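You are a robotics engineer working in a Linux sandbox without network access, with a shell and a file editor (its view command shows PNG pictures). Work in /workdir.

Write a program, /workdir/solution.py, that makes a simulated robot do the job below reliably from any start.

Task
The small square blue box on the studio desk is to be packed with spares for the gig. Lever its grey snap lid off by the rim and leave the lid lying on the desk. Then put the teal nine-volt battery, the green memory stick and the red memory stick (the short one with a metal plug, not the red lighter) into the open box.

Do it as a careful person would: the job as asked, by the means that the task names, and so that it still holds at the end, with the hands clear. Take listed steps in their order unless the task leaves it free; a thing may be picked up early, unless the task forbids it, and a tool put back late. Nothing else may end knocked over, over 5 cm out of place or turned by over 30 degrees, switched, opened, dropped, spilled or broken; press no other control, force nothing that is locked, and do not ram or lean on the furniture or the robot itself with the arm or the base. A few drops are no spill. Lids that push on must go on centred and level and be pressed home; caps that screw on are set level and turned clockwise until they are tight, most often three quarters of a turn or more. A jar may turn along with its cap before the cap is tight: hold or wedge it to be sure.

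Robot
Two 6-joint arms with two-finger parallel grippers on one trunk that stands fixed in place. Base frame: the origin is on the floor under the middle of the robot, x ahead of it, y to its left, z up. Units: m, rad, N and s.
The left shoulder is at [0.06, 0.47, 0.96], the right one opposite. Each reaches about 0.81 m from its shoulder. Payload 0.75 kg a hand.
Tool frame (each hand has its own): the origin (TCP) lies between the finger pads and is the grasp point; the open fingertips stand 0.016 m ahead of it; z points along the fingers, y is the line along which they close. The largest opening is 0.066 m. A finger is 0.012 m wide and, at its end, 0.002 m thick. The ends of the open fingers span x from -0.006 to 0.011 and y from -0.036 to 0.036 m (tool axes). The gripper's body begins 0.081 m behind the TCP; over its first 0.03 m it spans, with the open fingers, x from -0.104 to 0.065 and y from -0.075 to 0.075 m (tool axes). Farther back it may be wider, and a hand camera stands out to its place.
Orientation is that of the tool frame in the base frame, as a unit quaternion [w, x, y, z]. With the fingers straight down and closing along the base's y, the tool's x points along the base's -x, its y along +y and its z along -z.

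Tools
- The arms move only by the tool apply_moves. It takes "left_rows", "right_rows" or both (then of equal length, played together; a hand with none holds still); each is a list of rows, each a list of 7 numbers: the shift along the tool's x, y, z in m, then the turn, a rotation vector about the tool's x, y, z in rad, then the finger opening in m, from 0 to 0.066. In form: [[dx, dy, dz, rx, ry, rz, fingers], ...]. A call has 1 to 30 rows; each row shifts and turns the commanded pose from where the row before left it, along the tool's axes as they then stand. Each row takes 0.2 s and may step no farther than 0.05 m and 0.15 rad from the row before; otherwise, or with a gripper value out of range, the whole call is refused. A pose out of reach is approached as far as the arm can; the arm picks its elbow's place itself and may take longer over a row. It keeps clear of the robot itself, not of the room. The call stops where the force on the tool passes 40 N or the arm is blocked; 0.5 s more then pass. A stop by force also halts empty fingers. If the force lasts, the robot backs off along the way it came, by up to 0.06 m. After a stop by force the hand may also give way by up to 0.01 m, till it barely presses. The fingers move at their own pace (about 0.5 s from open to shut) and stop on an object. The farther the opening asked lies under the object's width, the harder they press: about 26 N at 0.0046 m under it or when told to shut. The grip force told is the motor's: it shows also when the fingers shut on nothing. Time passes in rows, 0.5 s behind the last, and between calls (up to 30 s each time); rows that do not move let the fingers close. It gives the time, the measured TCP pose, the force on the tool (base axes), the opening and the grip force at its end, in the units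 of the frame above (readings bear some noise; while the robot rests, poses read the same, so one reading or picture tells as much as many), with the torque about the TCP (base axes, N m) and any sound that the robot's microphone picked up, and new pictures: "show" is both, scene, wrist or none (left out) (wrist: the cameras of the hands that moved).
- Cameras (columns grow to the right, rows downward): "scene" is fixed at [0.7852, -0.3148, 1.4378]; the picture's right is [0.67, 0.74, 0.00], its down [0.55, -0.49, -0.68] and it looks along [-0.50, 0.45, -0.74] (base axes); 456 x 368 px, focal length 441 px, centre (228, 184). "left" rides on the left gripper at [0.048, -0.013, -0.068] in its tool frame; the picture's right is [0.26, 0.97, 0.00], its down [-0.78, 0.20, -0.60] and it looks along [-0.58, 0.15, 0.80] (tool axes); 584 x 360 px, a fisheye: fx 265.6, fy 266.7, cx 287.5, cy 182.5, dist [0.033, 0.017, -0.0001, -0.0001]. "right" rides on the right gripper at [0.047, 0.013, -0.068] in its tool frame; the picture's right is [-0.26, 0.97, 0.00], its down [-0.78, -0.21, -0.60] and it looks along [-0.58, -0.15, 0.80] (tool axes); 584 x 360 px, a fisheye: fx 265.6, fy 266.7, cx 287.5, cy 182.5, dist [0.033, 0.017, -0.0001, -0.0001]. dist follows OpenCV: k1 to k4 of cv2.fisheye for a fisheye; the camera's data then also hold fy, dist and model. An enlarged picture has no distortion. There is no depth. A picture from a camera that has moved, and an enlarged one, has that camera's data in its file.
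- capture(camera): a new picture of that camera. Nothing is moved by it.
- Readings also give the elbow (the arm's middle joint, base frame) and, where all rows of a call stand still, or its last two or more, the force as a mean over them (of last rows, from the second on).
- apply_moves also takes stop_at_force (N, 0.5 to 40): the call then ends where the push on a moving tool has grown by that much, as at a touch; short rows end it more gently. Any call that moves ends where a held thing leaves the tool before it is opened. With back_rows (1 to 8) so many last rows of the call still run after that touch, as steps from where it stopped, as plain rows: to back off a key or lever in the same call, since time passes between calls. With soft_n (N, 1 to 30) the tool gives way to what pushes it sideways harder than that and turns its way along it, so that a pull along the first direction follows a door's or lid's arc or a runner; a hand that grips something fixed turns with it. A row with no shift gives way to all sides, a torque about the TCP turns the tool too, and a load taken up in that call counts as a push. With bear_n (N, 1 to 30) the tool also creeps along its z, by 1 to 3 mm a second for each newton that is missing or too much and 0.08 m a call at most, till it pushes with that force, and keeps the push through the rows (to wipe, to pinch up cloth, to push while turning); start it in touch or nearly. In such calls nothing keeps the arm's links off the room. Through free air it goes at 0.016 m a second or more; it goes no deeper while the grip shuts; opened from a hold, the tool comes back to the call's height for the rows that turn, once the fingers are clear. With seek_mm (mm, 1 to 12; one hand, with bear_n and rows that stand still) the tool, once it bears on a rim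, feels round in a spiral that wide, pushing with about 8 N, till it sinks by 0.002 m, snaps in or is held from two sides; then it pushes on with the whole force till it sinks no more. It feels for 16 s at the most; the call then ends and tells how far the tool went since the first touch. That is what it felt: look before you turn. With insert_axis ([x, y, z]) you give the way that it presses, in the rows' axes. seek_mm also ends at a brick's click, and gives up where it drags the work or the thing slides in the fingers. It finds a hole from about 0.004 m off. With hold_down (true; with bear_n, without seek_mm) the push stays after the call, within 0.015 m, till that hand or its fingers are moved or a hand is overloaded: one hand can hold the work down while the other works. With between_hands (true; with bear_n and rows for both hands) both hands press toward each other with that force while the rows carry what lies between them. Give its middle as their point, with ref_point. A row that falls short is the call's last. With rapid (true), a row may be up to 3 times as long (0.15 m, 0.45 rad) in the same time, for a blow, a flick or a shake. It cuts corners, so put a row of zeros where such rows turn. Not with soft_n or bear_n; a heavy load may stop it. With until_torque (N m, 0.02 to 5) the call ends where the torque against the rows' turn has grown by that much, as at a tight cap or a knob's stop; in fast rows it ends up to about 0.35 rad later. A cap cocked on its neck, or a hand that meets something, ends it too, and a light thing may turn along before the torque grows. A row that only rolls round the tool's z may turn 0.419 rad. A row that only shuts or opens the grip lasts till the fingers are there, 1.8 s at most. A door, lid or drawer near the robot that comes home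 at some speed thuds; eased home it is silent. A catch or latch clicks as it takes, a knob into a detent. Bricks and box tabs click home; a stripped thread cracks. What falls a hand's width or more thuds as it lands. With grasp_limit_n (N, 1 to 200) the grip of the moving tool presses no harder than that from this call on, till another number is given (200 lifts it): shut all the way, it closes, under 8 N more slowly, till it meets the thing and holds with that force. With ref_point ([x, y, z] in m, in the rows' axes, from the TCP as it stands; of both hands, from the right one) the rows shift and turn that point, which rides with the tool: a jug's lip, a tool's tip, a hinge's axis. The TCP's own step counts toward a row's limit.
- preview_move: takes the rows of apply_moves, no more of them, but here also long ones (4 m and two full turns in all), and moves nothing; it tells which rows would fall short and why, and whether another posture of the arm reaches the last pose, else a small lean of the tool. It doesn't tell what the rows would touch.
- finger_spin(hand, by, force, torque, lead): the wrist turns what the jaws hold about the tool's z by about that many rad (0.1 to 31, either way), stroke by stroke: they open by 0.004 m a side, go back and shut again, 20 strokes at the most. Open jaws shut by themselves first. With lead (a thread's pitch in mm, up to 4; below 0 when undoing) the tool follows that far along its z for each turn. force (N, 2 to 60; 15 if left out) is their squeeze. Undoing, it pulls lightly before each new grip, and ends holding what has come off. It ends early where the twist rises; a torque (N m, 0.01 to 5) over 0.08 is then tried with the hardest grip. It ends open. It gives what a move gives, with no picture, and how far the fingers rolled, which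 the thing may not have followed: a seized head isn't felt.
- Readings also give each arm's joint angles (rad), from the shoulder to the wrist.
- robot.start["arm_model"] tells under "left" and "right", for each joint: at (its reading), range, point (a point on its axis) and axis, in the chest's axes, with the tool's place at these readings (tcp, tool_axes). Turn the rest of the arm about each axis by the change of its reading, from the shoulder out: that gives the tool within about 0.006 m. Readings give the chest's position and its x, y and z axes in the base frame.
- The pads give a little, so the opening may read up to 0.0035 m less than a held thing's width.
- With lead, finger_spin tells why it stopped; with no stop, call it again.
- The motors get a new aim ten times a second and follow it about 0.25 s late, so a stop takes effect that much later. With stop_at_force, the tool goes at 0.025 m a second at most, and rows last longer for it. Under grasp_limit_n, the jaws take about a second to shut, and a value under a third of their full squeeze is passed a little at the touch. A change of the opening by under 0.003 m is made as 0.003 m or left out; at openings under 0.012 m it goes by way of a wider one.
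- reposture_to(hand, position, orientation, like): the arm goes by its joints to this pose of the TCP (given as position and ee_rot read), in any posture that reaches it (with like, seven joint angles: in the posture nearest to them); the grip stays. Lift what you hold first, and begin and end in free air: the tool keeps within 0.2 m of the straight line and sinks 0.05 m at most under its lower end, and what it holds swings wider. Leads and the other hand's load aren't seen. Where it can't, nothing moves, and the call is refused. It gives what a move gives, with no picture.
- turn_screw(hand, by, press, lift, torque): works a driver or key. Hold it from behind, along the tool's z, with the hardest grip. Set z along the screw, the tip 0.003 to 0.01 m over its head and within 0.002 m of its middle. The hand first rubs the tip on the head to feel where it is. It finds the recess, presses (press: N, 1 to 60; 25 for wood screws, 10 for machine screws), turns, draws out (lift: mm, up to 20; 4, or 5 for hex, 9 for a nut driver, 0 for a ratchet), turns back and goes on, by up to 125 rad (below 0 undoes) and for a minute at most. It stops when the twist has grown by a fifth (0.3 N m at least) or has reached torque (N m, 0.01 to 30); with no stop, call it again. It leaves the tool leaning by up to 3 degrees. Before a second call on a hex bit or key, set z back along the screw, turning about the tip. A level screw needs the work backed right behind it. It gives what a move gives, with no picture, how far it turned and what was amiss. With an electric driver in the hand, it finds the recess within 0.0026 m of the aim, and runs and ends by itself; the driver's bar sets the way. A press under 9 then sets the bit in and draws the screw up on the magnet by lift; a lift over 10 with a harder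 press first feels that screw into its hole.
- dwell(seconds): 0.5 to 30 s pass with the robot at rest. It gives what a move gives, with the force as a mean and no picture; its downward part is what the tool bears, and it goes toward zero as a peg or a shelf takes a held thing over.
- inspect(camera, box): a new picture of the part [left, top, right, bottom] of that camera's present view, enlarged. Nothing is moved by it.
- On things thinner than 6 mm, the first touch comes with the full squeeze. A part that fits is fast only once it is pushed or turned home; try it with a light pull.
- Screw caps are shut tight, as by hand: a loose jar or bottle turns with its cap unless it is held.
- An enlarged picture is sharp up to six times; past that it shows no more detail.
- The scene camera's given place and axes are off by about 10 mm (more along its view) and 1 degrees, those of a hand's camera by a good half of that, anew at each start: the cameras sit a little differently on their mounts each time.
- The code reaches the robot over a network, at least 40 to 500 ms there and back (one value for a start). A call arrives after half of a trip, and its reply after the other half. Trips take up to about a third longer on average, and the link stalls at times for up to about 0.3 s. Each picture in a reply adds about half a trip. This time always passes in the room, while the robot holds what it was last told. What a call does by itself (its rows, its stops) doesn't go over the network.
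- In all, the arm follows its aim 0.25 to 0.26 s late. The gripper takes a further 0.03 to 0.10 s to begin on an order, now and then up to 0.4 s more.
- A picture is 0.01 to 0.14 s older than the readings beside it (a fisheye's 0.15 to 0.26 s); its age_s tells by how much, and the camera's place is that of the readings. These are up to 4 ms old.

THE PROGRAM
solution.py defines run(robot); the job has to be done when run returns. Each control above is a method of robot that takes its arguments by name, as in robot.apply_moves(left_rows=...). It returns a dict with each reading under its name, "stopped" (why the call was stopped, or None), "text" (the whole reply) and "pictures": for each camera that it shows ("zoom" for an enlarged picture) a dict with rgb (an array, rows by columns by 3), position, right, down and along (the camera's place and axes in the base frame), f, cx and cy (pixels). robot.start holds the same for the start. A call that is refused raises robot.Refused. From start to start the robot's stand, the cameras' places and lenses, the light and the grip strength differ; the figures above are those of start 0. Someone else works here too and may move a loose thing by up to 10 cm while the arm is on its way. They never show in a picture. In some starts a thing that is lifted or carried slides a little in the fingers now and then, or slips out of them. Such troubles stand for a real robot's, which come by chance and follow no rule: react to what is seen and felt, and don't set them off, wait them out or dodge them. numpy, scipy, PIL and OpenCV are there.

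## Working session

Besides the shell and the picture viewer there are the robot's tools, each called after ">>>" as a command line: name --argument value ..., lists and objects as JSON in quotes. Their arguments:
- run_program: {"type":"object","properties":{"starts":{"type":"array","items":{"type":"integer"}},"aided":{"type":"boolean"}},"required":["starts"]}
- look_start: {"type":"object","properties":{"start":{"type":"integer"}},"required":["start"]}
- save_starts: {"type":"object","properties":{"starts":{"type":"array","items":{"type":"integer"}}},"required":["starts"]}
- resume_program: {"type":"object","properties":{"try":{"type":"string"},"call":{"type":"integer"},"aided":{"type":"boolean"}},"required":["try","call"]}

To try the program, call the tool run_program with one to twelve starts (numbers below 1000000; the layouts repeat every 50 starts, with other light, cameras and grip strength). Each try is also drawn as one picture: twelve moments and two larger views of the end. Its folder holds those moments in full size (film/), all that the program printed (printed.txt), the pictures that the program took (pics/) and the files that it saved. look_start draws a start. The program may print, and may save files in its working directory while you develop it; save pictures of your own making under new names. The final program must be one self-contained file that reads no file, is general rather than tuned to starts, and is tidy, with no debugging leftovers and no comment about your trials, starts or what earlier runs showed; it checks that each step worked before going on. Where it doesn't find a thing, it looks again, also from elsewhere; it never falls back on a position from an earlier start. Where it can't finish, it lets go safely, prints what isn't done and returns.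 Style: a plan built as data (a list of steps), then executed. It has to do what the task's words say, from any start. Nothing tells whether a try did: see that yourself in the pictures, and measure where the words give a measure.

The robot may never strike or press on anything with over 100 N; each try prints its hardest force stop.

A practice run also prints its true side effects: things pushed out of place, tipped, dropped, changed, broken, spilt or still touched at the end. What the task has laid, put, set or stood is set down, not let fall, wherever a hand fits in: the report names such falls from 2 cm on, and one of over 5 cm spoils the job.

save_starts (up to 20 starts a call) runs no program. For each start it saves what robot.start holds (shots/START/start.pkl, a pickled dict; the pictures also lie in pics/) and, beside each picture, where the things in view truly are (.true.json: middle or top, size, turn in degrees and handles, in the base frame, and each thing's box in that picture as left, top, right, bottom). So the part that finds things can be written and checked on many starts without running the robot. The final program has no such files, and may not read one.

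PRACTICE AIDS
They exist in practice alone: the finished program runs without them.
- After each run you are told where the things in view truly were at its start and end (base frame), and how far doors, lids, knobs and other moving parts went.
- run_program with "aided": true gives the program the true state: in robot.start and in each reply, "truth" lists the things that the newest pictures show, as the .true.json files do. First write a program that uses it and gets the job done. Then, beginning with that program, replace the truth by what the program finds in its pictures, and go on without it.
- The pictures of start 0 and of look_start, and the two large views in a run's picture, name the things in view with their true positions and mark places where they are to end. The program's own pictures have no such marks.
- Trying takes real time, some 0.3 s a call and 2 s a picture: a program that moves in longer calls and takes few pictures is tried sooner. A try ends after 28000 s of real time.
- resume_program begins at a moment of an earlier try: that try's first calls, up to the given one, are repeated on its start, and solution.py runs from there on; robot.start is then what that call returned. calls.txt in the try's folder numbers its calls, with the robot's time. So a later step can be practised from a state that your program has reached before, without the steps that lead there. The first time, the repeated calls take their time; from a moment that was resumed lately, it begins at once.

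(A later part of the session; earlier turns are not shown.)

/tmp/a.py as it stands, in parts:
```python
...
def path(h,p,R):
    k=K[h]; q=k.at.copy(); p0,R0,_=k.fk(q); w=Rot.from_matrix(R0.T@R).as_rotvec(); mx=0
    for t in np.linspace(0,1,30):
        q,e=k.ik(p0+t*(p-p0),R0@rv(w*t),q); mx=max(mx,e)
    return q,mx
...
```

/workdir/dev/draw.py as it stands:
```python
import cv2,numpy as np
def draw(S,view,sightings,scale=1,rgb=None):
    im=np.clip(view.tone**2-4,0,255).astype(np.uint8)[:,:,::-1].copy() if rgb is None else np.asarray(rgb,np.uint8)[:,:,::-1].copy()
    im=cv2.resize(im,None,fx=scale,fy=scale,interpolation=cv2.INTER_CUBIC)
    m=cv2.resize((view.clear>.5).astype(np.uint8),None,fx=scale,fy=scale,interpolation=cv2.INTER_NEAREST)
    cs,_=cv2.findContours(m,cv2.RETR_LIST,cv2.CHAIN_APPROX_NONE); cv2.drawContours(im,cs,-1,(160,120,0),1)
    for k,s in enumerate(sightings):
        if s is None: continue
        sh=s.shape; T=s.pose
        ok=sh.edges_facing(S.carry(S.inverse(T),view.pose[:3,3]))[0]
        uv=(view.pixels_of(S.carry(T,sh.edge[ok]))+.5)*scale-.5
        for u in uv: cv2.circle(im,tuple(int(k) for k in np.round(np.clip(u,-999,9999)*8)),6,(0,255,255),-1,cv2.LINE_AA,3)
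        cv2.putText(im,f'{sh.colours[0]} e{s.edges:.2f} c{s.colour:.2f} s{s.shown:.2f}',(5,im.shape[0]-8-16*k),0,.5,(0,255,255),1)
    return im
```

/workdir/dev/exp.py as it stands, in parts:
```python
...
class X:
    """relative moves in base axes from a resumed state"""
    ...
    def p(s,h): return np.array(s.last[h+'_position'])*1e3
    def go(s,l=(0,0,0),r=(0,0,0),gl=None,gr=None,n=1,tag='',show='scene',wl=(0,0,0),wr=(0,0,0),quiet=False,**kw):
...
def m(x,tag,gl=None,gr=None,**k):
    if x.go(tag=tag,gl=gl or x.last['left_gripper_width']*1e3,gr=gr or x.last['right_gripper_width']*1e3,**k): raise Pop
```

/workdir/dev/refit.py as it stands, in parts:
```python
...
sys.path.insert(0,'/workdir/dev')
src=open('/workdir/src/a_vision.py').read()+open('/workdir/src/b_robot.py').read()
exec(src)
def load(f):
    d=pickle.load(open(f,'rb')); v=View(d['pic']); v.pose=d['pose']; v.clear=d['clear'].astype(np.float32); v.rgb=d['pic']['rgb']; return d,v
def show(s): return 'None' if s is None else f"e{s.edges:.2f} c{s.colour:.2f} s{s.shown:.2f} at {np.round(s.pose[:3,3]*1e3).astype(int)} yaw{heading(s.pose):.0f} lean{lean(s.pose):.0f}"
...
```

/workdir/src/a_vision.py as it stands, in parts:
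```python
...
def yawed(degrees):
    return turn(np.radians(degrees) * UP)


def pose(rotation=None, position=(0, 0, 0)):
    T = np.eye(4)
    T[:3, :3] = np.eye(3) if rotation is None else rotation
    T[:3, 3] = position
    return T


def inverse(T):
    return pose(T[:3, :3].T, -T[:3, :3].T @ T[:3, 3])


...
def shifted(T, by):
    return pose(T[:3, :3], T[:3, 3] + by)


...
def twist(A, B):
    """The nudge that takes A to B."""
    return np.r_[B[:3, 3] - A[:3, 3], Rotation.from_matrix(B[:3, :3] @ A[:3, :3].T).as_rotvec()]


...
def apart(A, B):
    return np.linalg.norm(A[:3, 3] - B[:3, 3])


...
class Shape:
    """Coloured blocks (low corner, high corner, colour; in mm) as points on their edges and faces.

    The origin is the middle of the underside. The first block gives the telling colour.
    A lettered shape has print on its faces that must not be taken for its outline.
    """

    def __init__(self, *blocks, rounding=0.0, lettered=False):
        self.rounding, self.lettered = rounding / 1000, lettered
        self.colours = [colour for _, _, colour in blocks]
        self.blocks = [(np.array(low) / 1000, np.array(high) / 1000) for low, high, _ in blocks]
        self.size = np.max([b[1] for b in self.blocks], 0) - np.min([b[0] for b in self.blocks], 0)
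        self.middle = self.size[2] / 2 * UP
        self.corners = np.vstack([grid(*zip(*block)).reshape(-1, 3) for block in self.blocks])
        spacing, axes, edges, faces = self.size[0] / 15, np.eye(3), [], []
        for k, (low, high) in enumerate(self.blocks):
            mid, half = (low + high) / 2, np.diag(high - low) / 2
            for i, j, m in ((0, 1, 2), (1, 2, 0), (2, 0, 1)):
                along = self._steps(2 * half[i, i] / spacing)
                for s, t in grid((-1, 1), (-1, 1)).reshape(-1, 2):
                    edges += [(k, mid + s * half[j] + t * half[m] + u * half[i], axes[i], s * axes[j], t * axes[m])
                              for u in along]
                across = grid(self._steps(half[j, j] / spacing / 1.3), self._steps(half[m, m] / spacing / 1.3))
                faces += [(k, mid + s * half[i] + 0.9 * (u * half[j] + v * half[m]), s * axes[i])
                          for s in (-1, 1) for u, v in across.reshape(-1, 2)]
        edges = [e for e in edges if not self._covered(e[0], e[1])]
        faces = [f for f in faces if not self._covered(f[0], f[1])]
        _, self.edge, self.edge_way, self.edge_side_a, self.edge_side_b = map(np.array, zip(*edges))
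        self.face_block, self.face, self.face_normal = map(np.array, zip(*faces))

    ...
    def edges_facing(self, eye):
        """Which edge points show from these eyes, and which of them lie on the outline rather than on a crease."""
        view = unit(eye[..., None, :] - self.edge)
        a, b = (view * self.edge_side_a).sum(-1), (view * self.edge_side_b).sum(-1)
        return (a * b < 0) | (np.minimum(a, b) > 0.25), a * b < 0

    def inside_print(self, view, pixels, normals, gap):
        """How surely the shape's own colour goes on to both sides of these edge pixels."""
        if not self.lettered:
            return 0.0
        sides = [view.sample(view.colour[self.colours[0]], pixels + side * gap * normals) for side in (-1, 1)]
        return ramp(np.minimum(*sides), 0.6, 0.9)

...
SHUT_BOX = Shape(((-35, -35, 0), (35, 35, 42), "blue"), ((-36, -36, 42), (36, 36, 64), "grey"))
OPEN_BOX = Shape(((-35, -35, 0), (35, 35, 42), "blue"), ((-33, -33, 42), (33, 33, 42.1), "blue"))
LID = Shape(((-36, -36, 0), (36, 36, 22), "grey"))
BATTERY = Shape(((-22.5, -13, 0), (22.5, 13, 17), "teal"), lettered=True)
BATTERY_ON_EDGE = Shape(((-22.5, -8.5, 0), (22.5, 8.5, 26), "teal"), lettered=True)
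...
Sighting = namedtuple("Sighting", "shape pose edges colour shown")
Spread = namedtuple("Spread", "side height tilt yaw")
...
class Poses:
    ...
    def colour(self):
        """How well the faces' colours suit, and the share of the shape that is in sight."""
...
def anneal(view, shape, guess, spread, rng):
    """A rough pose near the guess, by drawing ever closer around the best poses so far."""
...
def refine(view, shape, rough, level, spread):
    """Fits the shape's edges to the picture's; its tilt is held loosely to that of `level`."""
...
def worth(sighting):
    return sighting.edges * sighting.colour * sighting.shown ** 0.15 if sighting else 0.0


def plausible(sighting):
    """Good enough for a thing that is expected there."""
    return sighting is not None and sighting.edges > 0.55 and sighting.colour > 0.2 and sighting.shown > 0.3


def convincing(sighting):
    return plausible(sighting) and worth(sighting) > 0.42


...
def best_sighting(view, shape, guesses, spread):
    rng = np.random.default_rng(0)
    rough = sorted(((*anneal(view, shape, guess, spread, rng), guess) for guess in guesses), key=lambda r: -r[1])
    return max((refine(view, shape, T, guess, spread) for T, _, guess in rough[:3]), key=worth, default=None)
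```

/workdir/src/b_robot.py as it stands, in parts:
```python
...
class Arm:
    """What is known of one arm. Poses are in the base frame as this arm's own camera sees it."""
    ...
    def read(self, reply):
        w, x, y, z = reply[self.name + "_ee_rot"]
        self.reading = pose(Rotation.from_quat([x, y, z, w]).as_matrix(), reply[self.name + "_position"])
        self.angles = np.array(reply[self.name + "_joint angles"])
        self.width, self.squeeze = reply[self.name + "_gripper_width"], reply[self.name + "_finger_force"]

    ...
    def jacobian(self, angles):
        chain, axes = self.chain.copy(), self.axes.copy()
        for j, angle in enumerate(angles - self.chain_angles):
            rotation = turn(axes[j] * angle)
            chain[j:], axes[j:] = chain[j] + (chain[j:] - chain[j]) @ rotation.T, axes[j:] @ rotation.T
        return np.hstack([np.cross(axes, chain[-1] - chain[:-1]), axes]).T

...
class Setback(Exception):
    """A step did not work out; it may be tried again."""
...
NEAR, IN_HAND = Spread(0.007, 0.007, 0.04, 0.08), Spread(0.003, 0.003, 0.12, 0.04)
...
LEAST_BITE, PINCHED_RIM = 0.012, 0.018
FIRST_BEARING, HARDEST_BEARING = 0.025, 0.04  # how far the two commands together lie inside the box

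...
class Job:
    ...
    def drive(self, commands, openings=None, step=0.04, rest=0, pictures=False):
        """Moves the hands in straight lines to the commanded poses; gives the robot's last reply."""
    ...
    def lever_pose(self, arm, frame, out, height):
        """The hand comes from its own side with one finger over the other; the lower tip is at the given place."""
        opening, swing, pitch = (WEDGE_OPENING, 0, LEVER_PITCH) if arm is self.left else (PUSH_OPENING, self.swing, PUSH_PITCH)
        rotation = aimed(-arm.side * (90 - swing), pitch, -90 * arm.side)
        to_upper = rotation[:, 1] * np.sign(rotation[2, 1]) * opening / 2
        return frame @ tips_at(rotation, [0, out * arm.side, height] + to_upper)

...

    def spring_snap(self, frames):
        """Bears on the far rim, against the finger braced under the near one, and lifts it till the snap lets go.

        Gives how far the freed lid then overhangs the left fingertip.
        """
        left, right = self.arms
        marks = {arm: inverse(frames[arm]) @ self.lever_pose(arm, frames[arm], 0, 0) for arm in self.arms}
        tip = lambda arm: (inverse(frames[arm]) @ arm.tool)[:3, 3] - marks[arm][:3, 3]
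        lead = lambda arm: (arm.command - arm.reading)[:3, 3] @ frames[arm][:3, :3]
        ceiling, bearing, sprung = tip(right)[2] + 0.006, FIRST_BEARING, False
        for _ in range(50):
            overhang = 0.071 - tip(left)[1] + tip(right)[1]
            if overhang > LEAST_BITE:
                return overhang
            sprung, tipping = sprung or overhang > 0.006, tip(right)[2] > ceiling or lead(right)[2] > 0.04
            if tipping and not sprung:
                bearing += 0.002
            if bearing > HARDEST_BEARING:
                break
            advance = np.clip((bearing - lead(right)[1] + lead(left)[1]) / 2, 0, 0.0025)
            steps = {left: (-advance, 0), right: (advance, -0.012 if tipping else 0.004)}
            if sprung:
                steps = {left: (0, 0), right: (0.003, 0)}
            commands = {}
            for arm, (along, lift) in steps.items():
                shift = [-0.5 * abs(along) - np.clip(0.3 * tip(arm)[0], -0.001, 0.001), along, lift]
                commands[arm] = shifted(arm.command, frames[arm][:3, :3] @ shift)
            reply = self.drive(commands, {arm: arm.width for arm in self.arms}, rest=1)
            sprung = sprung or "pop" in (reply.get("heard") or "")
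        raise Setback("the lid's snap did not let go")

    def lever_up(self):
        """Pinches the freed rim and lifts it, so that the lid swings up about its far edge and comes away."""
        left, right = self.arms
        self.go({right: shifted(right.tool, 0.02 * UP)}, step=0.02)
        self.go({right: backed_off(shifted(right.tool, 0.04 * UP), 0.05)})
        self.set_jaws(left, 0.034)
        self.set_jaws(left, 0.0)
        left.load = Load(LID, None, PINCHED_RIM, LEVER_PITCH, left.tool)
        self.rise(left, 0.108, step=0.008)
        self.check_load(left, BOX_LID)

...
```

View /workdir/viz/t.png

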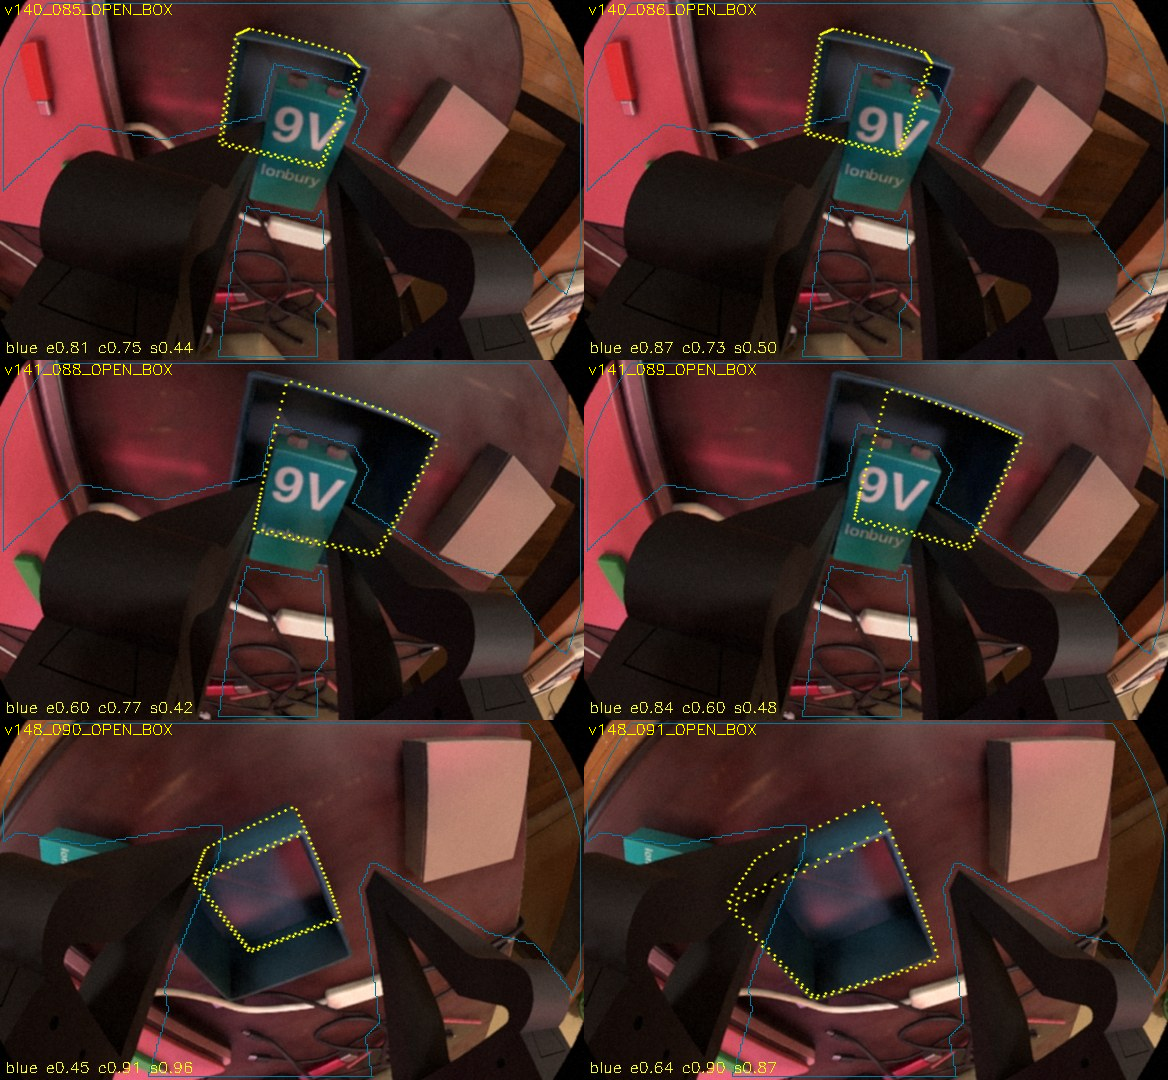

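```bash
cd /workdir && cat > solution.py <<'EOF'
import sys; sys.path.insert(0,'/workdir/dev')
import numpy as np, pickle
from exp import *
def run(robot):
    x=X(robot); log=[]
    def rec(): log.append({k:v for k,v in x.last.items() if k not in('pictures','text')})
    x.go(l=(0,20,30),r=(0,-20,30),n=3,show='none',quiet=True); rec()
    rng=np.random.default_rng(0)
    cmds=[(dict(x.tot.items()).copy(),)]
    out=[]
    for i in range(30):
        d=rng.normal(size=(4,3))*np.array([4,4,1.5,1.5])[:,None]
        x.go(l=d[0],r=d[1],wl=d[2],wr=d[3],show='none',quiet=True)
        out.append(({k:v for k,v in x.last.items() if k not in('pictures','text','arm_model')},{h:x.tot[h].copy() for h in x.tot},{h:x.rot[h].copy() for h in x.rot}))
    pickle.dump((dict((k,v) for k,v in robot.start.items() if k!='pictures'),out),open('id.pkl','wb'))
EOF
```

```text
(no output)
```

>>> resume_program --try "046_start1" --call 12

```text
start 1: the program ran to its end; ended at 63 s after 31 calls; force stops 0; side effects: none; picture: runs/047_start1/film.png
truly, at the start (base frame, m): ear plug box middle [0.49, 0.13, 0.771], turned -90.0 degrees; nine volt battery middle [0.53, -0.09, 0.792], turned -90.0 degrees; memory stick middle [0.476, -0.03, 0.787], turned -90.0 degrees; memory stick middle [0.566, -0.02, 0.787], turned -90.0 degrees; ear plug box lid middle [0.49, 0.13, 0.803], turned -90.0 degrees; laptop lid middle [0.526, -0.141, 0.78], turned to -0.0 degrees (shut 0.0, open 103.0); laptop middle [0.533, -0.141, 0.761], turned -86.0 degrees; video adapter middle [0.62, 0.165, 0.755], turned 76.0 degrees; white adapter lead middle [0.565, 0.077, 0.759]; usb plug middle [0.566, 0.07, 0.754], turned 80.0 degrees; loose usb cable middle [0.659, 0.182, 0.755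]; usb plug middle [0.677, 0.316, 0.754], turned -62.0 degrees; first f key middle [0.514, -0.474, 0.856], turned to -0.0 degrees (shut 0.0, open 4.0); red keyboard octave down button middle [0.625, -0.421, 0.88], slid to -0.0 (shut 0.0, open 0.002); first f sharp key middle [0.534, -0.486, 0.865], turned to -0.0 degrees (shut 0.0, open 6.0); loose audio cable middle [0.752, 0.159, 0.763]
truly, at the end (base frame, m): ear plug box middle [0.489, 0.131, 0.771], turned -91.0 degrees; nine volt battery middle [0.53, -0.09, 0.792], turned -90.0 degrees; memory stick middle [0.476, -0.03, 0.787], turned -90.0 degrees; memory stick middle [0.566, -0.02, 0.787], turned -90.0 degrees; ear plug box lid middle [0.489, 0.131, 0.803], turned -91.0 degrees; video adapter middle [0.62, 0.165, 0.755], turned 76.0 degrees; white adapter lead middle [0.565, 0.077, 0.759]; usb plug middle [0.566, 0.07, 0.754], turned 80.0 degrees; loose usb cable middle [0.659, 0.182, 0.755]; jack plug middle [0.622, 0.056, 0.754], turned 13.0 degrees; laptop lid middle [0.526, -0.141, 0.78], turned to -0.0 degrees (shut 0.0, open 103.0); usb plug middle [0.677, 0.316, 0.754], turned -62.0 degrees; laptop middle [0.533, -0.141, 0.761], turned -86.0 degrees; usb plug middle [0.674, 0.031, 0.754], turned 38.0 degrees; loose audio cable middle [0.752, 0.159, 0.763]; loose usb cable middle [0.753, 0.131, 0.758]
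truly, parts that move: laptop lid turns from 0 (shut) to 103 (open) degrees: -0 at the start, -0 to -0 on the way, -0 at the end; first f key turns from 0 (shut) to 4 (open) degrees: -0 at the start, -0 to -0 on the way, -0 at the end; red keyboard octave down button slides from 0 (shut) to 2 (open) mm: -0 at the start, -0 to -0 on the way, -0 at the end; first f sharp key turns from 0 (shut) to 6 (open) degrees: -0 at the start, -0 to -0 on the way, -0 at the end; first g sharp key turns from 0 (shut) to 6 (open) degrees: -0 at the start, -0 to -0 on the way, -0 at the end; first a sharp key turns from 0 (shut) to 6 (open) degrees: -0 at the start, -0 to -0 on the way, -0 at the end; second c key turns from 0 (shut) to 4 (open) degrees: -0 at the start, -0 to -0 on the way, -0 at the end; second c sharp key turns from 0 (shut) to 6 (open) degrees: -0 at the start, -0 to -0 on the way, -0 at the end
```

```bash
cd /workdir && ./build.sh clean >/dev/null && cat > dev/t_kp.py <<'EOF'
import sys,pickle,numpy as np
sys.path.insert(0,'/workdir')
import solution as S
np.set_printoptions(precision=2,suppress=True,linewidth=200)
start,out=pickle.load(open('runs/047_start1/id.pkl','rb'))
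s0=pickle.load(open('shots/1/start.pkl','rb'))
for h in('left','right'):
    arm=S.Arm(h,s0); p0=np.array(start[h+'_position'])
    D=[];T=[];Q=[]
    for r,tot,rot in out:
        arm.read(r); J=arm.jacobian(arm.angles)[:,[0,1,3,4,5,6]]
        cmd=S.pose(rot[h],p0+tot[h]/1e3)
        D.append(np.linalg.solve(J,S.twist(arm.reading,cmd))); T.append(J.T@np.r_[r[h+'_ft_force'],r[h+'_moment']]);Q.append(arm.angles)
    D=np.array(D);T=np.array(T)
    print(h,arm.angles)
    for j in range(6):
        k=np.polyfit(D[:,j],T[:,j],1); print(j,k,'corr',np.corrcoef(D[:,j],T[:,j])[0,1].round(2),'dq range',np.ptp(D[:,j]).round(4),'tau range',T[:,j].min().round(2),T[:,j].max().round(2))
EOF
python3 dev/t_kp.py
```

```text
left [0.26 1.09 0.   0.92 1.06 1.59 0.11]
0 [-241.99    1.5 ] corr -0.31 dq range 0.0093 tau range -2.96 4.38
1 [-81.58  -0.5 ] corr -0.84 dq range 0.0452 tau range -1.8 4.12
2 [-189.4     2.28] corr -0.63 dq range 0.0301 tau range -3.31 3.9
3 [-1.89 -0.74] corr -0.01 dq range 0.0212 tau range -1.32 0.92
4 [145.17   0.14] corr 0.39 dq range 0.0234 tau range -3.17 4.42
5 [ 0.29 -0.01] corr 0.05 dq range 0.0294 tau range -0.08 0.07
right [ 1.02  0.75  0.    1.41 -1.37  0.29  2.5 ]
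0 [-143.11   -0.84] corr -0.36 dq range 0.0098 tau range -2.2 2.82
1 [-116.21   -1.45] corr -0.82 dq range 0.0531 tau range -2.65 6.22
2 [-288.89    2.21] corr -0.85 dq range 0.0346 tau range -4.48 4.87
3 [-3.   -0.03] corr -0.5 dq range 0.0968 tau range -0.28 0.32
4 [84.    0.09] corr 0.46 dq range 0.0269 tau range -2.41 2.14
5 [1.77 0.02] corr 0.59 dq range 0.0826 tau range -0.09 0.09
```

```bash
cd /workdir && cat > solution.py <<'EOF'
import sys; sys.path.insert(0,'/workdir/dev')
from exp import *
def run(robot):
    x=X(robot)
    x.go(r=(0,-2,-2.5),gr=24,n=2,tag='open',show='none'); x.go(gr=24,n=2)
    p0={h:x.p(h) for h in('left','right')}
    try:
        for i in range(24):
            a=1.5
            dl=x.p('left')-p0['left']; dr=x.p('right')-p0['right']
            m(x,'s',l=(-.5*a-np.clip(.3*dl[0],-1,1),-a,np.clip(0.6*a+0.7*(1-dl[2]),-2,3)),r=(-.5*a-np.clip(.3*dr[0],-1,1),a,np.clip(1.0*a+2*(1-dr[2]),-3,4)))
    except Pop: pass
    x.go(show='both')
EOF
```

```text
(no output)
```

>>> resume_program --try "046_start1" --call 12 --aided true

```text
start 1: the program ran to its end; ended at 46 s after 13 calls; force stops 0; side effects: pick tub is still touched; pick tub lid is still touched; picture: runs/048_start1/film.png
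truly, at the start (base frame, m): ear plug box middle [0.49, 0.13, 0.771], turned -90.0 degrees; nine volt battery middle [0.53, -0.09, 0.792], turned -90.0 degrees; memory stick middle [0.476, -0.03, 0.787], turned -90.0 degrees; memory stick middle [0.566, -0.02, 0.787], turned -90.0 degrees; ear plug box lid middle [0.49, 0.13, 0.803], turned -90.0 degrees; laptop lid middle [0.526, -0.141, 0.78], turned to -0.0 degrees (shut 0.0, open 103.0); laptop middle [0.533, -0.141, 0.761], turned -86.0 degrees; video adapter middle [0.62, 0.165, 0.755], turned 76.0 degrees; white adapter lead middle [0.565, 0.077, 0.759]; usb plug middle [0.566, 0.07, 0.754], turned 80.0 degrees; loose usb cable middle [0.659, 0.182, 0.755]; usb plug middle [0.677, 0.316, 0.754], turned -62.0 degrees; first f key middle [0.514, -0.474, 0.856], turned to -0.0 degrees (shut 0.0, open 4.0); red keyboard octave down button middle [0.625, -0.421, 0.88], slid to -0.0 (shut 0.0, open 0.002); first f sharp key middle [0.534, -0.486, 0.865], turned to -0.0 degrees (shut 0.0, open 6.0); loose audio cable middle [0.752, 0.159, 0.763]
truly, at the end (base frame, m): ear plug box middle [0.491, 0.12, 0.771], turned -90.0 degrees; nine volt battery middle [0.53, -0.09, 0.792], turned -90.0 degrees; memory stick middle [0.476, -0.03, 0.787], turned -90.0 degrees; memory stick middle [0.566, -0.02, 0.787], turned -90.0 degrees; ear plug box lid middle [0.488, 0.142, 0.806], turned -99.0 degrees; white adapter lead middle [0.565, 0.077, 0.759]; usb plug middle [0.566, 0.07, 0.754], turned 80.0 degrees; video adapter middle [0.62, 0.165, 0.755], turned 76.0 degrees; jack plug middle [0.622, 0.056, 0.754], turned 13.0 degrees; loose usb cable middle [0.659, 0.182, 0.755]; usb plug middle [0.674, 0.031, 0.754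], turned 38.0 degrees; laptop lid middle [0.526, -0.141, 0.78], turned to -0.0 degrees (shut 0.0, open 103.0); laptop middle [0.533, -0.141, 0.761], turned -86.0 degrees; loose audio cable middle [0.752, 0.159, 0.763]; loose usb cable middle [0.753, 0.131, 0.758]; lighter middle [0.749, 0.082, 0.757], turned -164.0 degrees
truly, parts that move: laptop lid turns from 0 (shut) to 103 (open) degrees: -0 at the start, -0 to -0 on the way, -0 at the end; first f key turns from 0 (shut) to 4 (open) degrees: -0 at the start, -0 to -0 on the way, -0 at the end; red keyboard octave down button slides from 0 (shut) to 2 (open) mm: -0 at the start, -0 to -0 on the way, -0 at the end; first f sharp key turns from 0 (shut) to 6 (open) degrees: -0 at the start, -0 to -0 on the way, -0 at the end
1 open l 482.8,160.2,807.4 c0,0,0 F-11,5,6 w44.9 f0 | r 483.4,91.5,816.1 c0,-2,-2 F6,4,4 w24.1 f0 | box 491,133,771 y-90 t0 lid 491,133,803 y-90 t0  
2  l 483.0,160.1,807.4 c0,0,0 F-10,5,6 w44.9 f0 | r 483.3,91.5,815.8 c0,-2,-2 F4,3,4 w24.5 f1 |   
3 s l 483.3,160.0,807.3 c-1,-2,2 F-6,4,4 w45.2 f0 | r 483.2,91.5,815.6 c-1,-0,1 F-9,-12,3 w24.8 f1 |   
4 s l 483.4,159.7,807.1 c-2,-3,3 F-4,4,2 w45.2 f0 | r 483.1,91.3,815.6 c-1,1,5 F-10,-12,2 w24.8 f1 |   
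5 s l 483.5,159.2,806.7 c-2,-4,5 F3,3,-1 w45.2 f1 | r 483.0,91.1,815.6 c-2,2,9 F-3,-8,0 w24.8 f1 | box 491,132,771 y-90 t0 lid 491,132,803 y-90 t0  
6 s l 482.7,157.2,806.6 c-3,-6,7 F10,2,-2 w45.2 f1 | r 482.4,91.2,816.1 c-3,4,13 F-8,-13,0 w24.8 f1 | box 490,130,771 y-90 t0 lid 490,130,803 y-90 t0  
7 s l 482.2,157.1,806.1 c-4,-8,9 F10,1,-4 w45.2 f1 | r 482.2,91.1,816.1 c-3,6,16 F-6,-11,-1 w24.8 f1 |   
8 s l 481.4,156.6,805.9 c-5,-9,12 F13,1,-6 w45.6 f1 | r 482.2,91.3,817.6 c-4,7,18 F-11,-19,-1 w24.8 f1 | box 491,130,772 y-91 t1 lid 491,130,804 y-91 t1  
9 s l 481.0,156.3,805.6 c-5,-10,14 F11,2,-8 w45.6 f1 | r 482.5,91.3,817.9 c-4,8,18 F-10,-18,-1 w24.8 f1 | box 491,129,772 y-91 t1 lid 491,130,804 y-91 t1  
10 s l 480.6,156.6,805.5 c-5,-12,17 F12,3,-9 w45.6 f2 | r 483.6,92.3,820.5 c-5,10,18 F-12,-23,2 w24.8 f1 | box 492,129,773 y-90 t3 lid 492,131,805 y-90 t3  
11 s l 480.6,156.9,805.5 c-5,-14,20 F10,4,-11 w45.9 f3 | r 483.9,93.0,821.8 c-5,12,15 F-14,-25,5 w24.8 f1 | box 492,130,774 y-89 t4 lid 492,132,806 y-89 t4  
12 s l 476.0,148.2,810.4 c-5,-15,23 F6,-0,-10 w44.9 f0 | r 475.1,102.7,825.1 c-6,13,12 F-15,-21,5 w24.1 f0 | box 491,121,771 y-90 t0 lid 488,141,806 y-98 t11 pop 
13  l 476.0,147.6,811.5 c-5,-15,23 F5,-1,-10 w44.9 f0 | r 475.6,103.4,825.2 c-6,13,12 F-14,-20,6 w24.1 f0 | box 491,120,771 y-90 t0 lid 488,142,806 y-99 t15
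```

```bash
cd /workdir && cat > solution.py <<'EOF'
import sys; sys.path.insert(0,'/workdir/dev')
from exp import *
def run(robot):
    x=X(robot)
    p0={h:x.p(h) for h in('left','right')}
    try:
        for i in range(24):
            a=1.5 if i<2 or i>5 else 0.3
            dl=x.p('left')-p0['left']; dr=x.p('right')-p0['right']
            m(x,'s',l=(-.5*a-np.clip(.3*dl[0],-1,1),-a,np.clip(0.6*a+1.2*(4-dl[2]),-2,5) if x.tot['left'][2]<34 else 0),r=(-.5*a-np.clip(.3*dr[0],-1,1),a,np.clip(1.0*a+2*(1-dr[2]),-3,4)))
    except Pop: pass
    x.go(show='both')
EOF
```

```text
(no output)
```

>>> resume_program --try "046_start1" --call 12 --aided true

```text
start 1: the program ran to its end; ended at 44 s after 11 calls; force stops 0; side effects: pick tub lid is still touched; pick tub lid does not stay where it was left; picture: runs/049_start1/film.png
truly, at the start (base frame, m): ear plug box middle [0.49, 0.13, 0.771], turned -90.0 degrees; nine volt battery middle [0.53, -0.09, 0.792], turned -90.0 degrees; memory stick middle [0.476, -0.03, 0.787], turned -90.0 degrees; memory stick middle [0.566, -0.02, 0.787], turned -90.0 degrees; ear plug box lid middle [0.49, 0.13, 0.803], turned -90.0 degrees; laptop lid middle [0.526, -0.141, 0.78], turned to -0.0 degrees (shut 0.0, open 103.0); laptop middle [0.533, -0.141, 0.761], turned -86.0 degrees; video adapter middle [0.62, 0.165, 0.755], turned 76.0 degrees; white adapter lead middle [0.565, 0.077, 0.759]; usb plug middle [0.566, 0.07, 0.754], turned 80.0 degrees; loose usb cable middle [0.659, 0.182, 0.755]; usb plug middle [0.677, 0.316, 0.754], turned -62.0 degrees; first f key middle [0.514, -0.474, 0.856], turned to -0.0 degrees (shut 0.0, open 4.0); red keyboard octave down button middle [0.625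, -0.421, 0.88], slid to -0.0 (shut 0.0, open 0.002); first f sharp key middle [0.534, -0.486, 0.865], turned to -0.0 degrees (shut 0.0, open 6.0); loose audio cable middle [0.752, 0.159, 0.763]
truly, at the end (base frame, m): ear plug box middle [0.508, 0.126, 0.771], turned -75.0 degrees; nine volt battery middle [0.53, -0.09, 0.792], turned -90.0 degrees; memory stick middle [0.476, -0.03, 0.787], turned -90.0 degrees; memory stick middle [0.566, -0.02, 0.787], turned -90.0 degrees; ear plug box lid middle [0.512, 0.127, 0.806], turned -126.0 degrees; white adapter lead middle [0.565, 0.077, 0.759]; usb plug middle [0.566, 0.07, 0.754], turned 80.0 degrees; video adapter middle [0.62, 0.165, 0.755], turned 76.0 degrees; jack plug middle [0.622, 0.056, 0.754], turned 13.0 degrees; loose usb cable middle [0.659, 0.182, 0.755]; usb plug middle [0.674, 0.031, 0.754], turned 38.0 degrees; laptop lid middle [0.526, -0.141, 0.78], turned to -0.0 degrees (shut 0.0, open 103.0); laptop middle [0.533, -0.141, 0.761], turned -86.0 degrees; loose audio cable middle [0.752, 0.159, 0.763]; loose usb cable middle [0.753, 0.131, 0.758]; lighter middle [0.749, 0.082, 0.757], turned -164.0 degrees
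truly, parts that move: laptop lid turns from 0 (shut) to 103 (open) degrees: -0 at the start, -0 to -0 on the way, -0 at the end; first f key turns from 0 (shut) to 4 (open) degrees: -0 at the start, -0 to -0 on the way, -0 at the end; red keyboard octave down button slides from 0 (shut) to 2 (open) mm: -0 at the start, -0 to -0 on the way, -0 at the end; first f sharp key turns from 0 (shut) to 6 (open) degrees: -0 at the start, -0 to -0 on the way, -0 at the end
1 s l 482.3,159.9,807.2 c-1,-2,5 F-2,2,-0 w44.9 f0 | r 484.2,91.3,818.4 c-1,2,4 F-16,-21,5 w18.4 f1 | box 491,133,771 y-90 t0 lid 491,133,803 y-90 t0  
2 s l 481.8,160.0,806.7 c-1,-3,10 F1,2,-3 w45.2 f1 | r 483.6,91.9,819.1 c-1,3,6 F-17,-22,5 w18.4 f0 | box 491,133,771 y-91 t0 lid 491,133,804 y-91 t0  
3 s l 481.8,160.2,806.7 c-1,-3,15 F6,-1,-6 w45.2 f0 | r 483.6,92.1,819.3 c-1,3,7 F-15,-21,3 w18.4 f1 | box 491,133,771 y-91 t1 lid 491,133,804 y-91 t1  
4 s l 482.0,160.3,808.8 c-1,-4,20 F9,-2,-9 w45.2 f0 | r 483.7,92.4,819.5 c-1,4,7 F-14,-19,4 w18.4 f0 | box 491,133,771 y-91 t1 lid 491,134,804 y-91 t1  
5 s l 482.8,160.2,812.4 c-1,-4,23 F13,-0,-9 w45.2 f1 | r 483.7,92.7,819.6 c-1,4,6 F-13,-17,4 w18.4 f1 |   
6 s l 482.8,160.3,813.0 c-2,-4,22 F8,2,-8 w45.2 f1 | r 484.1,92.5,818.4 c-1,4,5 F-17,-23,5 w18.4 f0 | box 491,133,771 y-91 t0 lid 491,133,803 y-91 t0  
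7 s l 482.4,160.3,813.1 c-2,-6,21 F16,-0,-8 w45.2 f1 | r 484.6,92.9,819.4 c-2,6,8 F-17,-24,4 w18.4 f2 | box 491,133,771 y-90 t1 lid 491,133,804 y-90 t1  
8 s l 482.8,160.1,813.1 c-3,-7,20 F12,3,-5 w45.2 f1 | r 485.1,92.8,820.0 c-3,7,9 F-18,-26,4 w18.4 f1 | box 492,133,772 y-90 t1 lid 492,133,804 y-90 t1  
9 s l 483.0,160.0,813.1 c-4,-9,19 F9,4,-4 w45.2 f1 | r 485.4,92.8,820.1 c-4,9,9 F-14,-23,4 w18.4 f2 |   
10 s l 479.3,152.6,813.9 c-5,-10,18 F10,-2,-5 w44.9 f0 | r 479.5,98.6,821.4 c-5,10,8 F-15,-21,6 w18.0 f0 | box 509,127,771 y-75 t0 lid 510,128,807 y-123 t6 pop 
11  l 478.3,150.5,814.1 c-5,-10,18 F9,-2,-4 w44.9 f0 | r 477.0,101.0,822.0 c-5,10,8 F-14,-19,3 w18.0 f0 | box 508,126,771 y-75 t0 lid 512,127,806 y-126 t5
```

```bash
cd /workdir && python3 - <<'EOF'
s=open('src/b_robot.py').read()
a=s.index('    def spring_snap(self, frames):'); b=s.index('    def lever_up(self):')
s=s[:a]+'''    def spring_snap(self, frames):
        """Bears on the far rim, against the finger braced under the near one, and lifts till the snap lets go.

        Both fingertips are kept just over the height at which they began, so that the box neither is held
        down nor tips. Gives how far the freed lid overhangs the left fingertip.
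        """
        left, right = self.arms
        marks = {arm: inverse(frames[arm]) @ self.lever_pose(arm, frames[arm], 0, 0) for arm in self.arms}
        tip = lambda arm: (inverse(frames[arm]) @ arm.tool)[:3, 3] - marks[arm][:3, 3]
        lead = lambda arm: (arm.command - arm.reading)[:3, 3] @ frames[arm][:3, :3]
        wanted, sprung = {arm: tip(arm)[2] + 0.0015 for arm in self.arms}, False
        for _ in range(40):
            overhang = 0.071 - tip(left)[1] + tip(right)[1]
            if overhang > LEAST_BITE:
                return overhang
            if lead(right)[1] - lead(left)[1] > HARDEST_BEARING:
                break
            low = {arm: wanted[arm] - tip(arm)[2] for arm in self.arms}
            if sprung or overhang > 0.006:
                steps = {left: (0, 0), right: (0.003, 0)}
            else:
                slack = max(0.010 - lead(left)[2], 0) * (low[left] > 0)
                steps = {left: (-0.0012, 0.001 + min(slack, 0.007) + np.clip(0.6 * low[left], -0.002, 0.002)),
                         right: (0.0012, np.clip(0.001 + 2 * low[right], -0.003, 0.005))}
            commands = {}
            for arm, (along, lift) in steps.items():
                shift = [-0.5 * abs(along) - np.clip(0.3 * tip(arm)[0], -0.001, 0.001), along, lift]
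                commands[arm] = shifted(arm.command, frames[arm][:3, :3] @ shift)
            reply = self.drive(commands, {arm: arm.width for arm in self.arms}, rest=1)
            sprung = sprung or "pop" in (reply.get("heard") or "")
        raise Setback("the lid's snap did not let go")

'''+s[b:]
s=s.replace("FIRST_BEARING, HARDEST_BEARING = 0.025, 0.04  # how","HARDEST_BEARING = 0.04  # how")
open('src/b_robot.py','w').write(s)
EOF
cat dev/refit.py dev/bench.py | head -80; ls runs/*/v*OPEN_BOX.pkl | wc -l
```

```text
import sys,pickle,glob,numpy as np
sys.path.insert(0,'/workdir/dev')
src=open('/workdir/src/a_vision.py').read()+open('/workdir/src/b_robot.py').read()
exec(src)
def load(f):
    d=pickle.load(open(f,'rb')); v=View(d['pic']); v.pose=d['pose']; v.clear=d['clear'].astype(np.float32); v.rgb=d['pic']['rgb']; return d,v
def show(s): return 'None' if s is None else f"e{s.edges:.2f} c{s.colour:.2f} s{s.shown:.2f} at {np.round(s.pose[:3,3]*1e3).astype(int)} yaw{heading(s.pose):.0f} lean{lean(s.pose):.0f}"
if __name__=='__main__':
  for f in sys.argv[1:]:
    d,v=load(f); sh=globals()[d['shape']]
    s=best_sighting(v,sh,d['guesses'],Spread(*d['spread']))
    print(f.split('/')[-1][:-4],'was',show(d['got'] and Sighting(sh,*d['got'])),'| now',show(s))
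import sys,pickle,time,numpy as np,cv2
from multiprocessing import Pool
sys.path[:0]=['/workdir/dev']
cv2.setNumThreads(1)
exec(open('/workdir/src/a_vision.py').read()+open('/workdir/src/b_robot.py').read())
from stats import truths
from draw import draw
import types; S=types.SimpleNamespace(carry=carry,inverse=inverse)
TH=dict(box=SHUT_BOX,battery=BATTERY,green=GREEN_STICK,red=RED_STICK)
def wide(v,sh):
    fl=.75 if sh is SHUT_BOX else .77
    return best_sighting(v,sh,likely_places(v,sh,fl),Spread(sh.size[1]/5,0.025,0.04,0.5 if sh.size[0]==sh.size[1] else 2.0)),fl
def one(a):
    s,cam,n=a; sh=TH[n]
    st=pickle.load(open(f'/workdir/shots/{s}/start.pkl','rb')); tr=truths(s)[n]
    v=View(st['pictures'][cam])
    if cam!='scene':
        q=st[cam+'_ee_rot']; H=pose(Rotation.from_quat(q[1:]+q[:1]).as_matrix(),st[cam+'_position'])
        v.hide([moved_solid(H,x) for x in finger_solids(0.066,0.004)])
    vis=Poses(v,sh,np.eye(3)[None],(tr+sh.middle)[None]).colour()[1][0]
    r,fl=wide(v,sh); ok=r is not None and np.linalg.norm(np.cross(r.pose[:3,3]-tr,unit(tr-v.pose[:3,3])))<.045
    v.hide([cuboid(tr-sh.size[0]*np.array([1,1,0]),tr+sh.size[[0,0,2]]+[0,0,.02])]); f,_=wide(v,sh)
    fok=f is not None and abs(f.pose[2,3]-fl)<.045
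    if (vis>.8 and not(ok and convincing(r))) or (fok and convincing(f)): cv2.imwrite(f'/tmp/b_{n}_{cam}_{s}.png',draw(S,v,[r,f],1,st['pictures'][cam]['rgb']))
    return s,vis,ok,r and r._replace(shape=None,pose=None),f._replace(shape=None,pose=None) if fok else None
if __name__=='__main__':
  with Pool(2) as P:
    for n in sys.argv[1].split(','):
      for cam in sys.argv[2].split(','):
        t=time.time(); R=P.map(one,[(s,cam,n) for s in range(40)]); V=[r for r in R if r[1]>.8]
        good=[r for r in V if r[2] and convincing(r[3])]
        print(n,cam,f'{len(good)}/{len(V)} {time.time()-t:.0f}s  e',np.percentile([r[3].edges for r in good],[0,10,50]).round(2),'c',np.percentile([r[3].colour for r in good],[0,10,50]).round(2))
        print('   miss',*[f"{r[0]}:{'ok' if r[2] else 'X'} e{r[3].edges:.2f}c{r[3].colour:.2f}" if r[3] else f'{r[0]}:none' for r in V if r not in good])
        print('   false',*[f"{r[0]}:e{r[4].edges:.2f}c{r[4].colour:.2f}s{r[4].shown:.1f}" for r in R if r[4] and convincing(r[4])])
206
```

```bash
cd /workdir && cat > dev/t_box.py <<'EOF'
import sys; sys.path.insert(0,'/workdir/dev')
from refit import *
from draw import draw
import types; S=types.SimpleNamespace(carry=carry,inverse=inverse)
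ims=[]
for f in ('v140_085','v141_088','v148_090'):
    d,v=load(f'runs/046_start1/{f}_OPEN_BOX.pkl'); best=[]
    for x in (.495,.503):
      for y in (.138,.146):
        g=pose(yawed(0),[x,y,.750]); rng=np.random.default_rng(0)
        T,m=anneal(v,OPEN_BOX,g,Spread(.005,.002,.04,.05),rng); s=refine(v,OPEN_BOX,T,g,NEAR); print(f,round(m,2),show(s)); best.append(s)
    g=d['guesses'][0]; T,m=anneal(v,OPEN_BOX,g,NEAR,np.random.default_rng(0)); print('  orig',round(m,2),show(refine(v,OPEN_BOX,T,g,NEAR)))
    ims.append(np.hstack([draw(S,v,[max(best,key=worth)],1,v.rgb),cv2.cvtColor((v.colour['blue']*255).astype(np.uint8),cv2.COLOR_GRAY2BGR)]))
cv2.imwrite('viz/t.png',np.vstack(ims))
EOF
python3 dev/t_box.py
```

```text
v140_085 0.93 e0.92 c0.75 s0.28 at [497 143 749] yaw-1 lean2
v140_085 0.9 e0.97 c0.74 s0.29 at [497 143 749] yaw-0 lean2
v140_085 0.88 e0.88 c0.73 s0.28 at [497 143 745] yaw-0 lean3
v140_085 0.92 e0.99 c0.74 s0.29 at [497 143 749] yaw-0 lean2
  orig 0.93 e0.89 c0.74 s0.25 at [497 143 749] yaw-1 lean2
v141_088 1.01 e0.90 c0.79 s0.32 at [499 141 746] yaw-0 lean4
v141_088 0.96 e0.77 c0.58 s0.37 at [497 135 752] yaw-1 lean7
v141_088 1.01 e0.89 c0.69 s0.34 at [499 140 748] yaw-0 lean5
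v141_088 1.01 e0.86 c0.75 s0.35 at [499 140 748] yaw-0 lean4
  orig 1.0 e0.60 c0.77 s0.42 at [499 152 727] yaw0 lean1
v148_090 1.15 e0.84 c0.92 s0.86 at [500 138 754] yaw-0 lean8
v148_090 1.16 e0.80 c0.92 s0.87 at [500 138 753] yaw-0 lean8
v148_090 1.13 e0.63 c0.90 s0.87 at [500 141 753] yaw1 lean3
v148_090 1.15 e0.85 c0.92 s0.86 at [500 138 754] yaw-0 lean8
  orig 0.98 e0.23 c0.91 s0.94 at [512 139 715] yaw-2 lean2
```

View /workdir/viz/t.png

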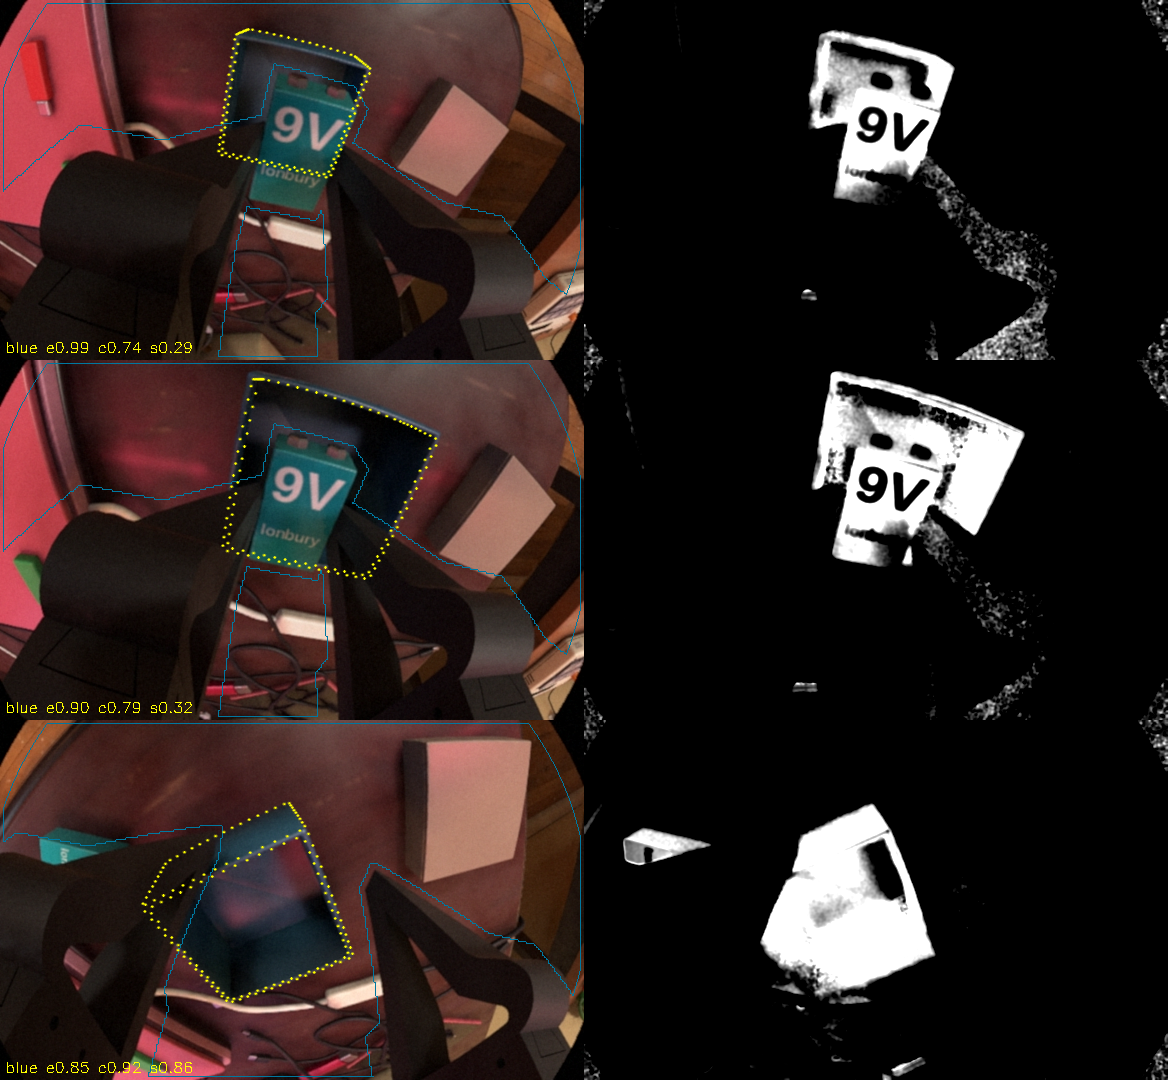

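```bash
cd /workdir && python3 - <<'EOF'
s=open('src/a_vision.py').read()
s=s.replace("""    A lettered shape has print on its faces that must not be taken for its outline.
    \"\"\"

    def __init__(self, *blocks, rounding=0.0, lettered=False):
        self.rounding, self.lettered = rounding / 1000, lettered""","""    A busy shape has print or inner edges that must not be taken for its outline.
    \"\"\"

    def __init__(self, *blocks, rounding=0.0, busy=False):
        self.rounding, self.busy = rounding / 1000, busy""")
s=s.replace("_, self.edge, self.edge_way,","self.edge_block, self.edge, self.edge_way,")
s=s.replace("""which of them lie on the outline rather than on a crease.""","""which of them lie on the first block's outline.""")
s=s.replace("return (a * b < 0) | (np.minimum(a, b) > 0.25), a * b < 0","return (a * b < 0) | (np.minimum(a, b) > 0.25), (a * b < 0) & (self.edge_block == 0)")
s=s.replace("inside_print","overrun").replace("if not self.lettered","if not self.busy").replace("lettered=True","busy=True")
s=s.replace('''((-33, -33, 42), (33, 33, 42.1), "blue"))''','''((-33, -33, 42), (33, 33, 42.1), "blue"), busy=True)''')
s=s.replace("sighting.shown > 0.3","sighting.shown > 0.2")
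s=s.replace("return plausible(sighting) and worth(sighting) > 0.42","return plausible(sighting) and worth(sighting) > 0.42 and sighting.shown > 0.3")
open('src/a_vision.py','w').write(s)
EOF
cat > dev/b_refit.py <<'EOF'
import sys; sys.path.insert(0,'/workdir/dev')
from refit import *
from multiprocessing import Pool
cv2.setNumThreads(1)
def one(f):
    d,v=load(f); sh=globals()[d['shape']]
    if len(d['guesses'])!=3: return None
    s=best_sighting(v,sh,d['guesses'],Spread(*d['spread'])); o=Sighting(sh,*d['got'])
    return f,o._replace(shape=None),s._replace(shape=None),v.fisheye is None
if __name__=='__main__':
    with Pool(2) as P: R=[r for r in P.map(one,sys.argv[1:]) if r]
    print(len(R))
    for sc in (False,True):
      for k in (1,2):
        X=[r[k] for r in R if r[3]==sc]
        if X: print('scene' if sc else 'hand','old' if k==1 else 'new','e',np.percentile([x.edges for x in X],[0,5,25,50]).round(2),'z',np.percentile([x.pose[2,3]*1e3 for x in X],[0,5,50,95,100]).round(0))
    for f,o,s,sc in R:
        if apart(o.pose,s.pose)>.004 or s.edges<.62: print(f[5:-4],'S' if sc else 'H',show(o),'|',show(s))
EOF
time python3 dev/b_refit.py runs/0{39,40,41,42,43,46}*/v*OPEN_BOX.pkl
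```

```text
multiprocessing.pool.RemoteTraceback: 
"""
Traceback (most recent call last):
  File "/workdir/dev/b_refit.py", line 6, in one
    d,v=load(f); sh=globals()[d['shape']]
        ~~~~^^^
  File "/workdir/dev/refit.py", line 6, in load
    d=pickle.load(open(f,'rb')); v=View(d['pic']); v.pose=d['pose']; v.clear=d['clear'].astype(np.float32); v.rgb=d['pic']['rgb']; return d,v
                  ~~~~^^^^^^^^
FileNotFoundError: [Errno 2] No such file or directory: 'runs/042*/v*OPEN_BOX.pkl'
"""

The above exception was the direct cause of the following exception:

Traceback (most recent call last):
  File "/workdir/dev/b_refit.py", line 11, in <module>
    with Pool(2) as P: R=[r for r in P.map(one,sys.argv[1:]) if r]
                                     ~~~~~^^^^^^^^^^^^^^^^^^
FileNotFoundError: [Errno 2] No such file or directory: 'runs/042*/v*OPEN_BOX.pkl'

real	0m14.576s
user	0m26.787s
sys	0m0.965s
```

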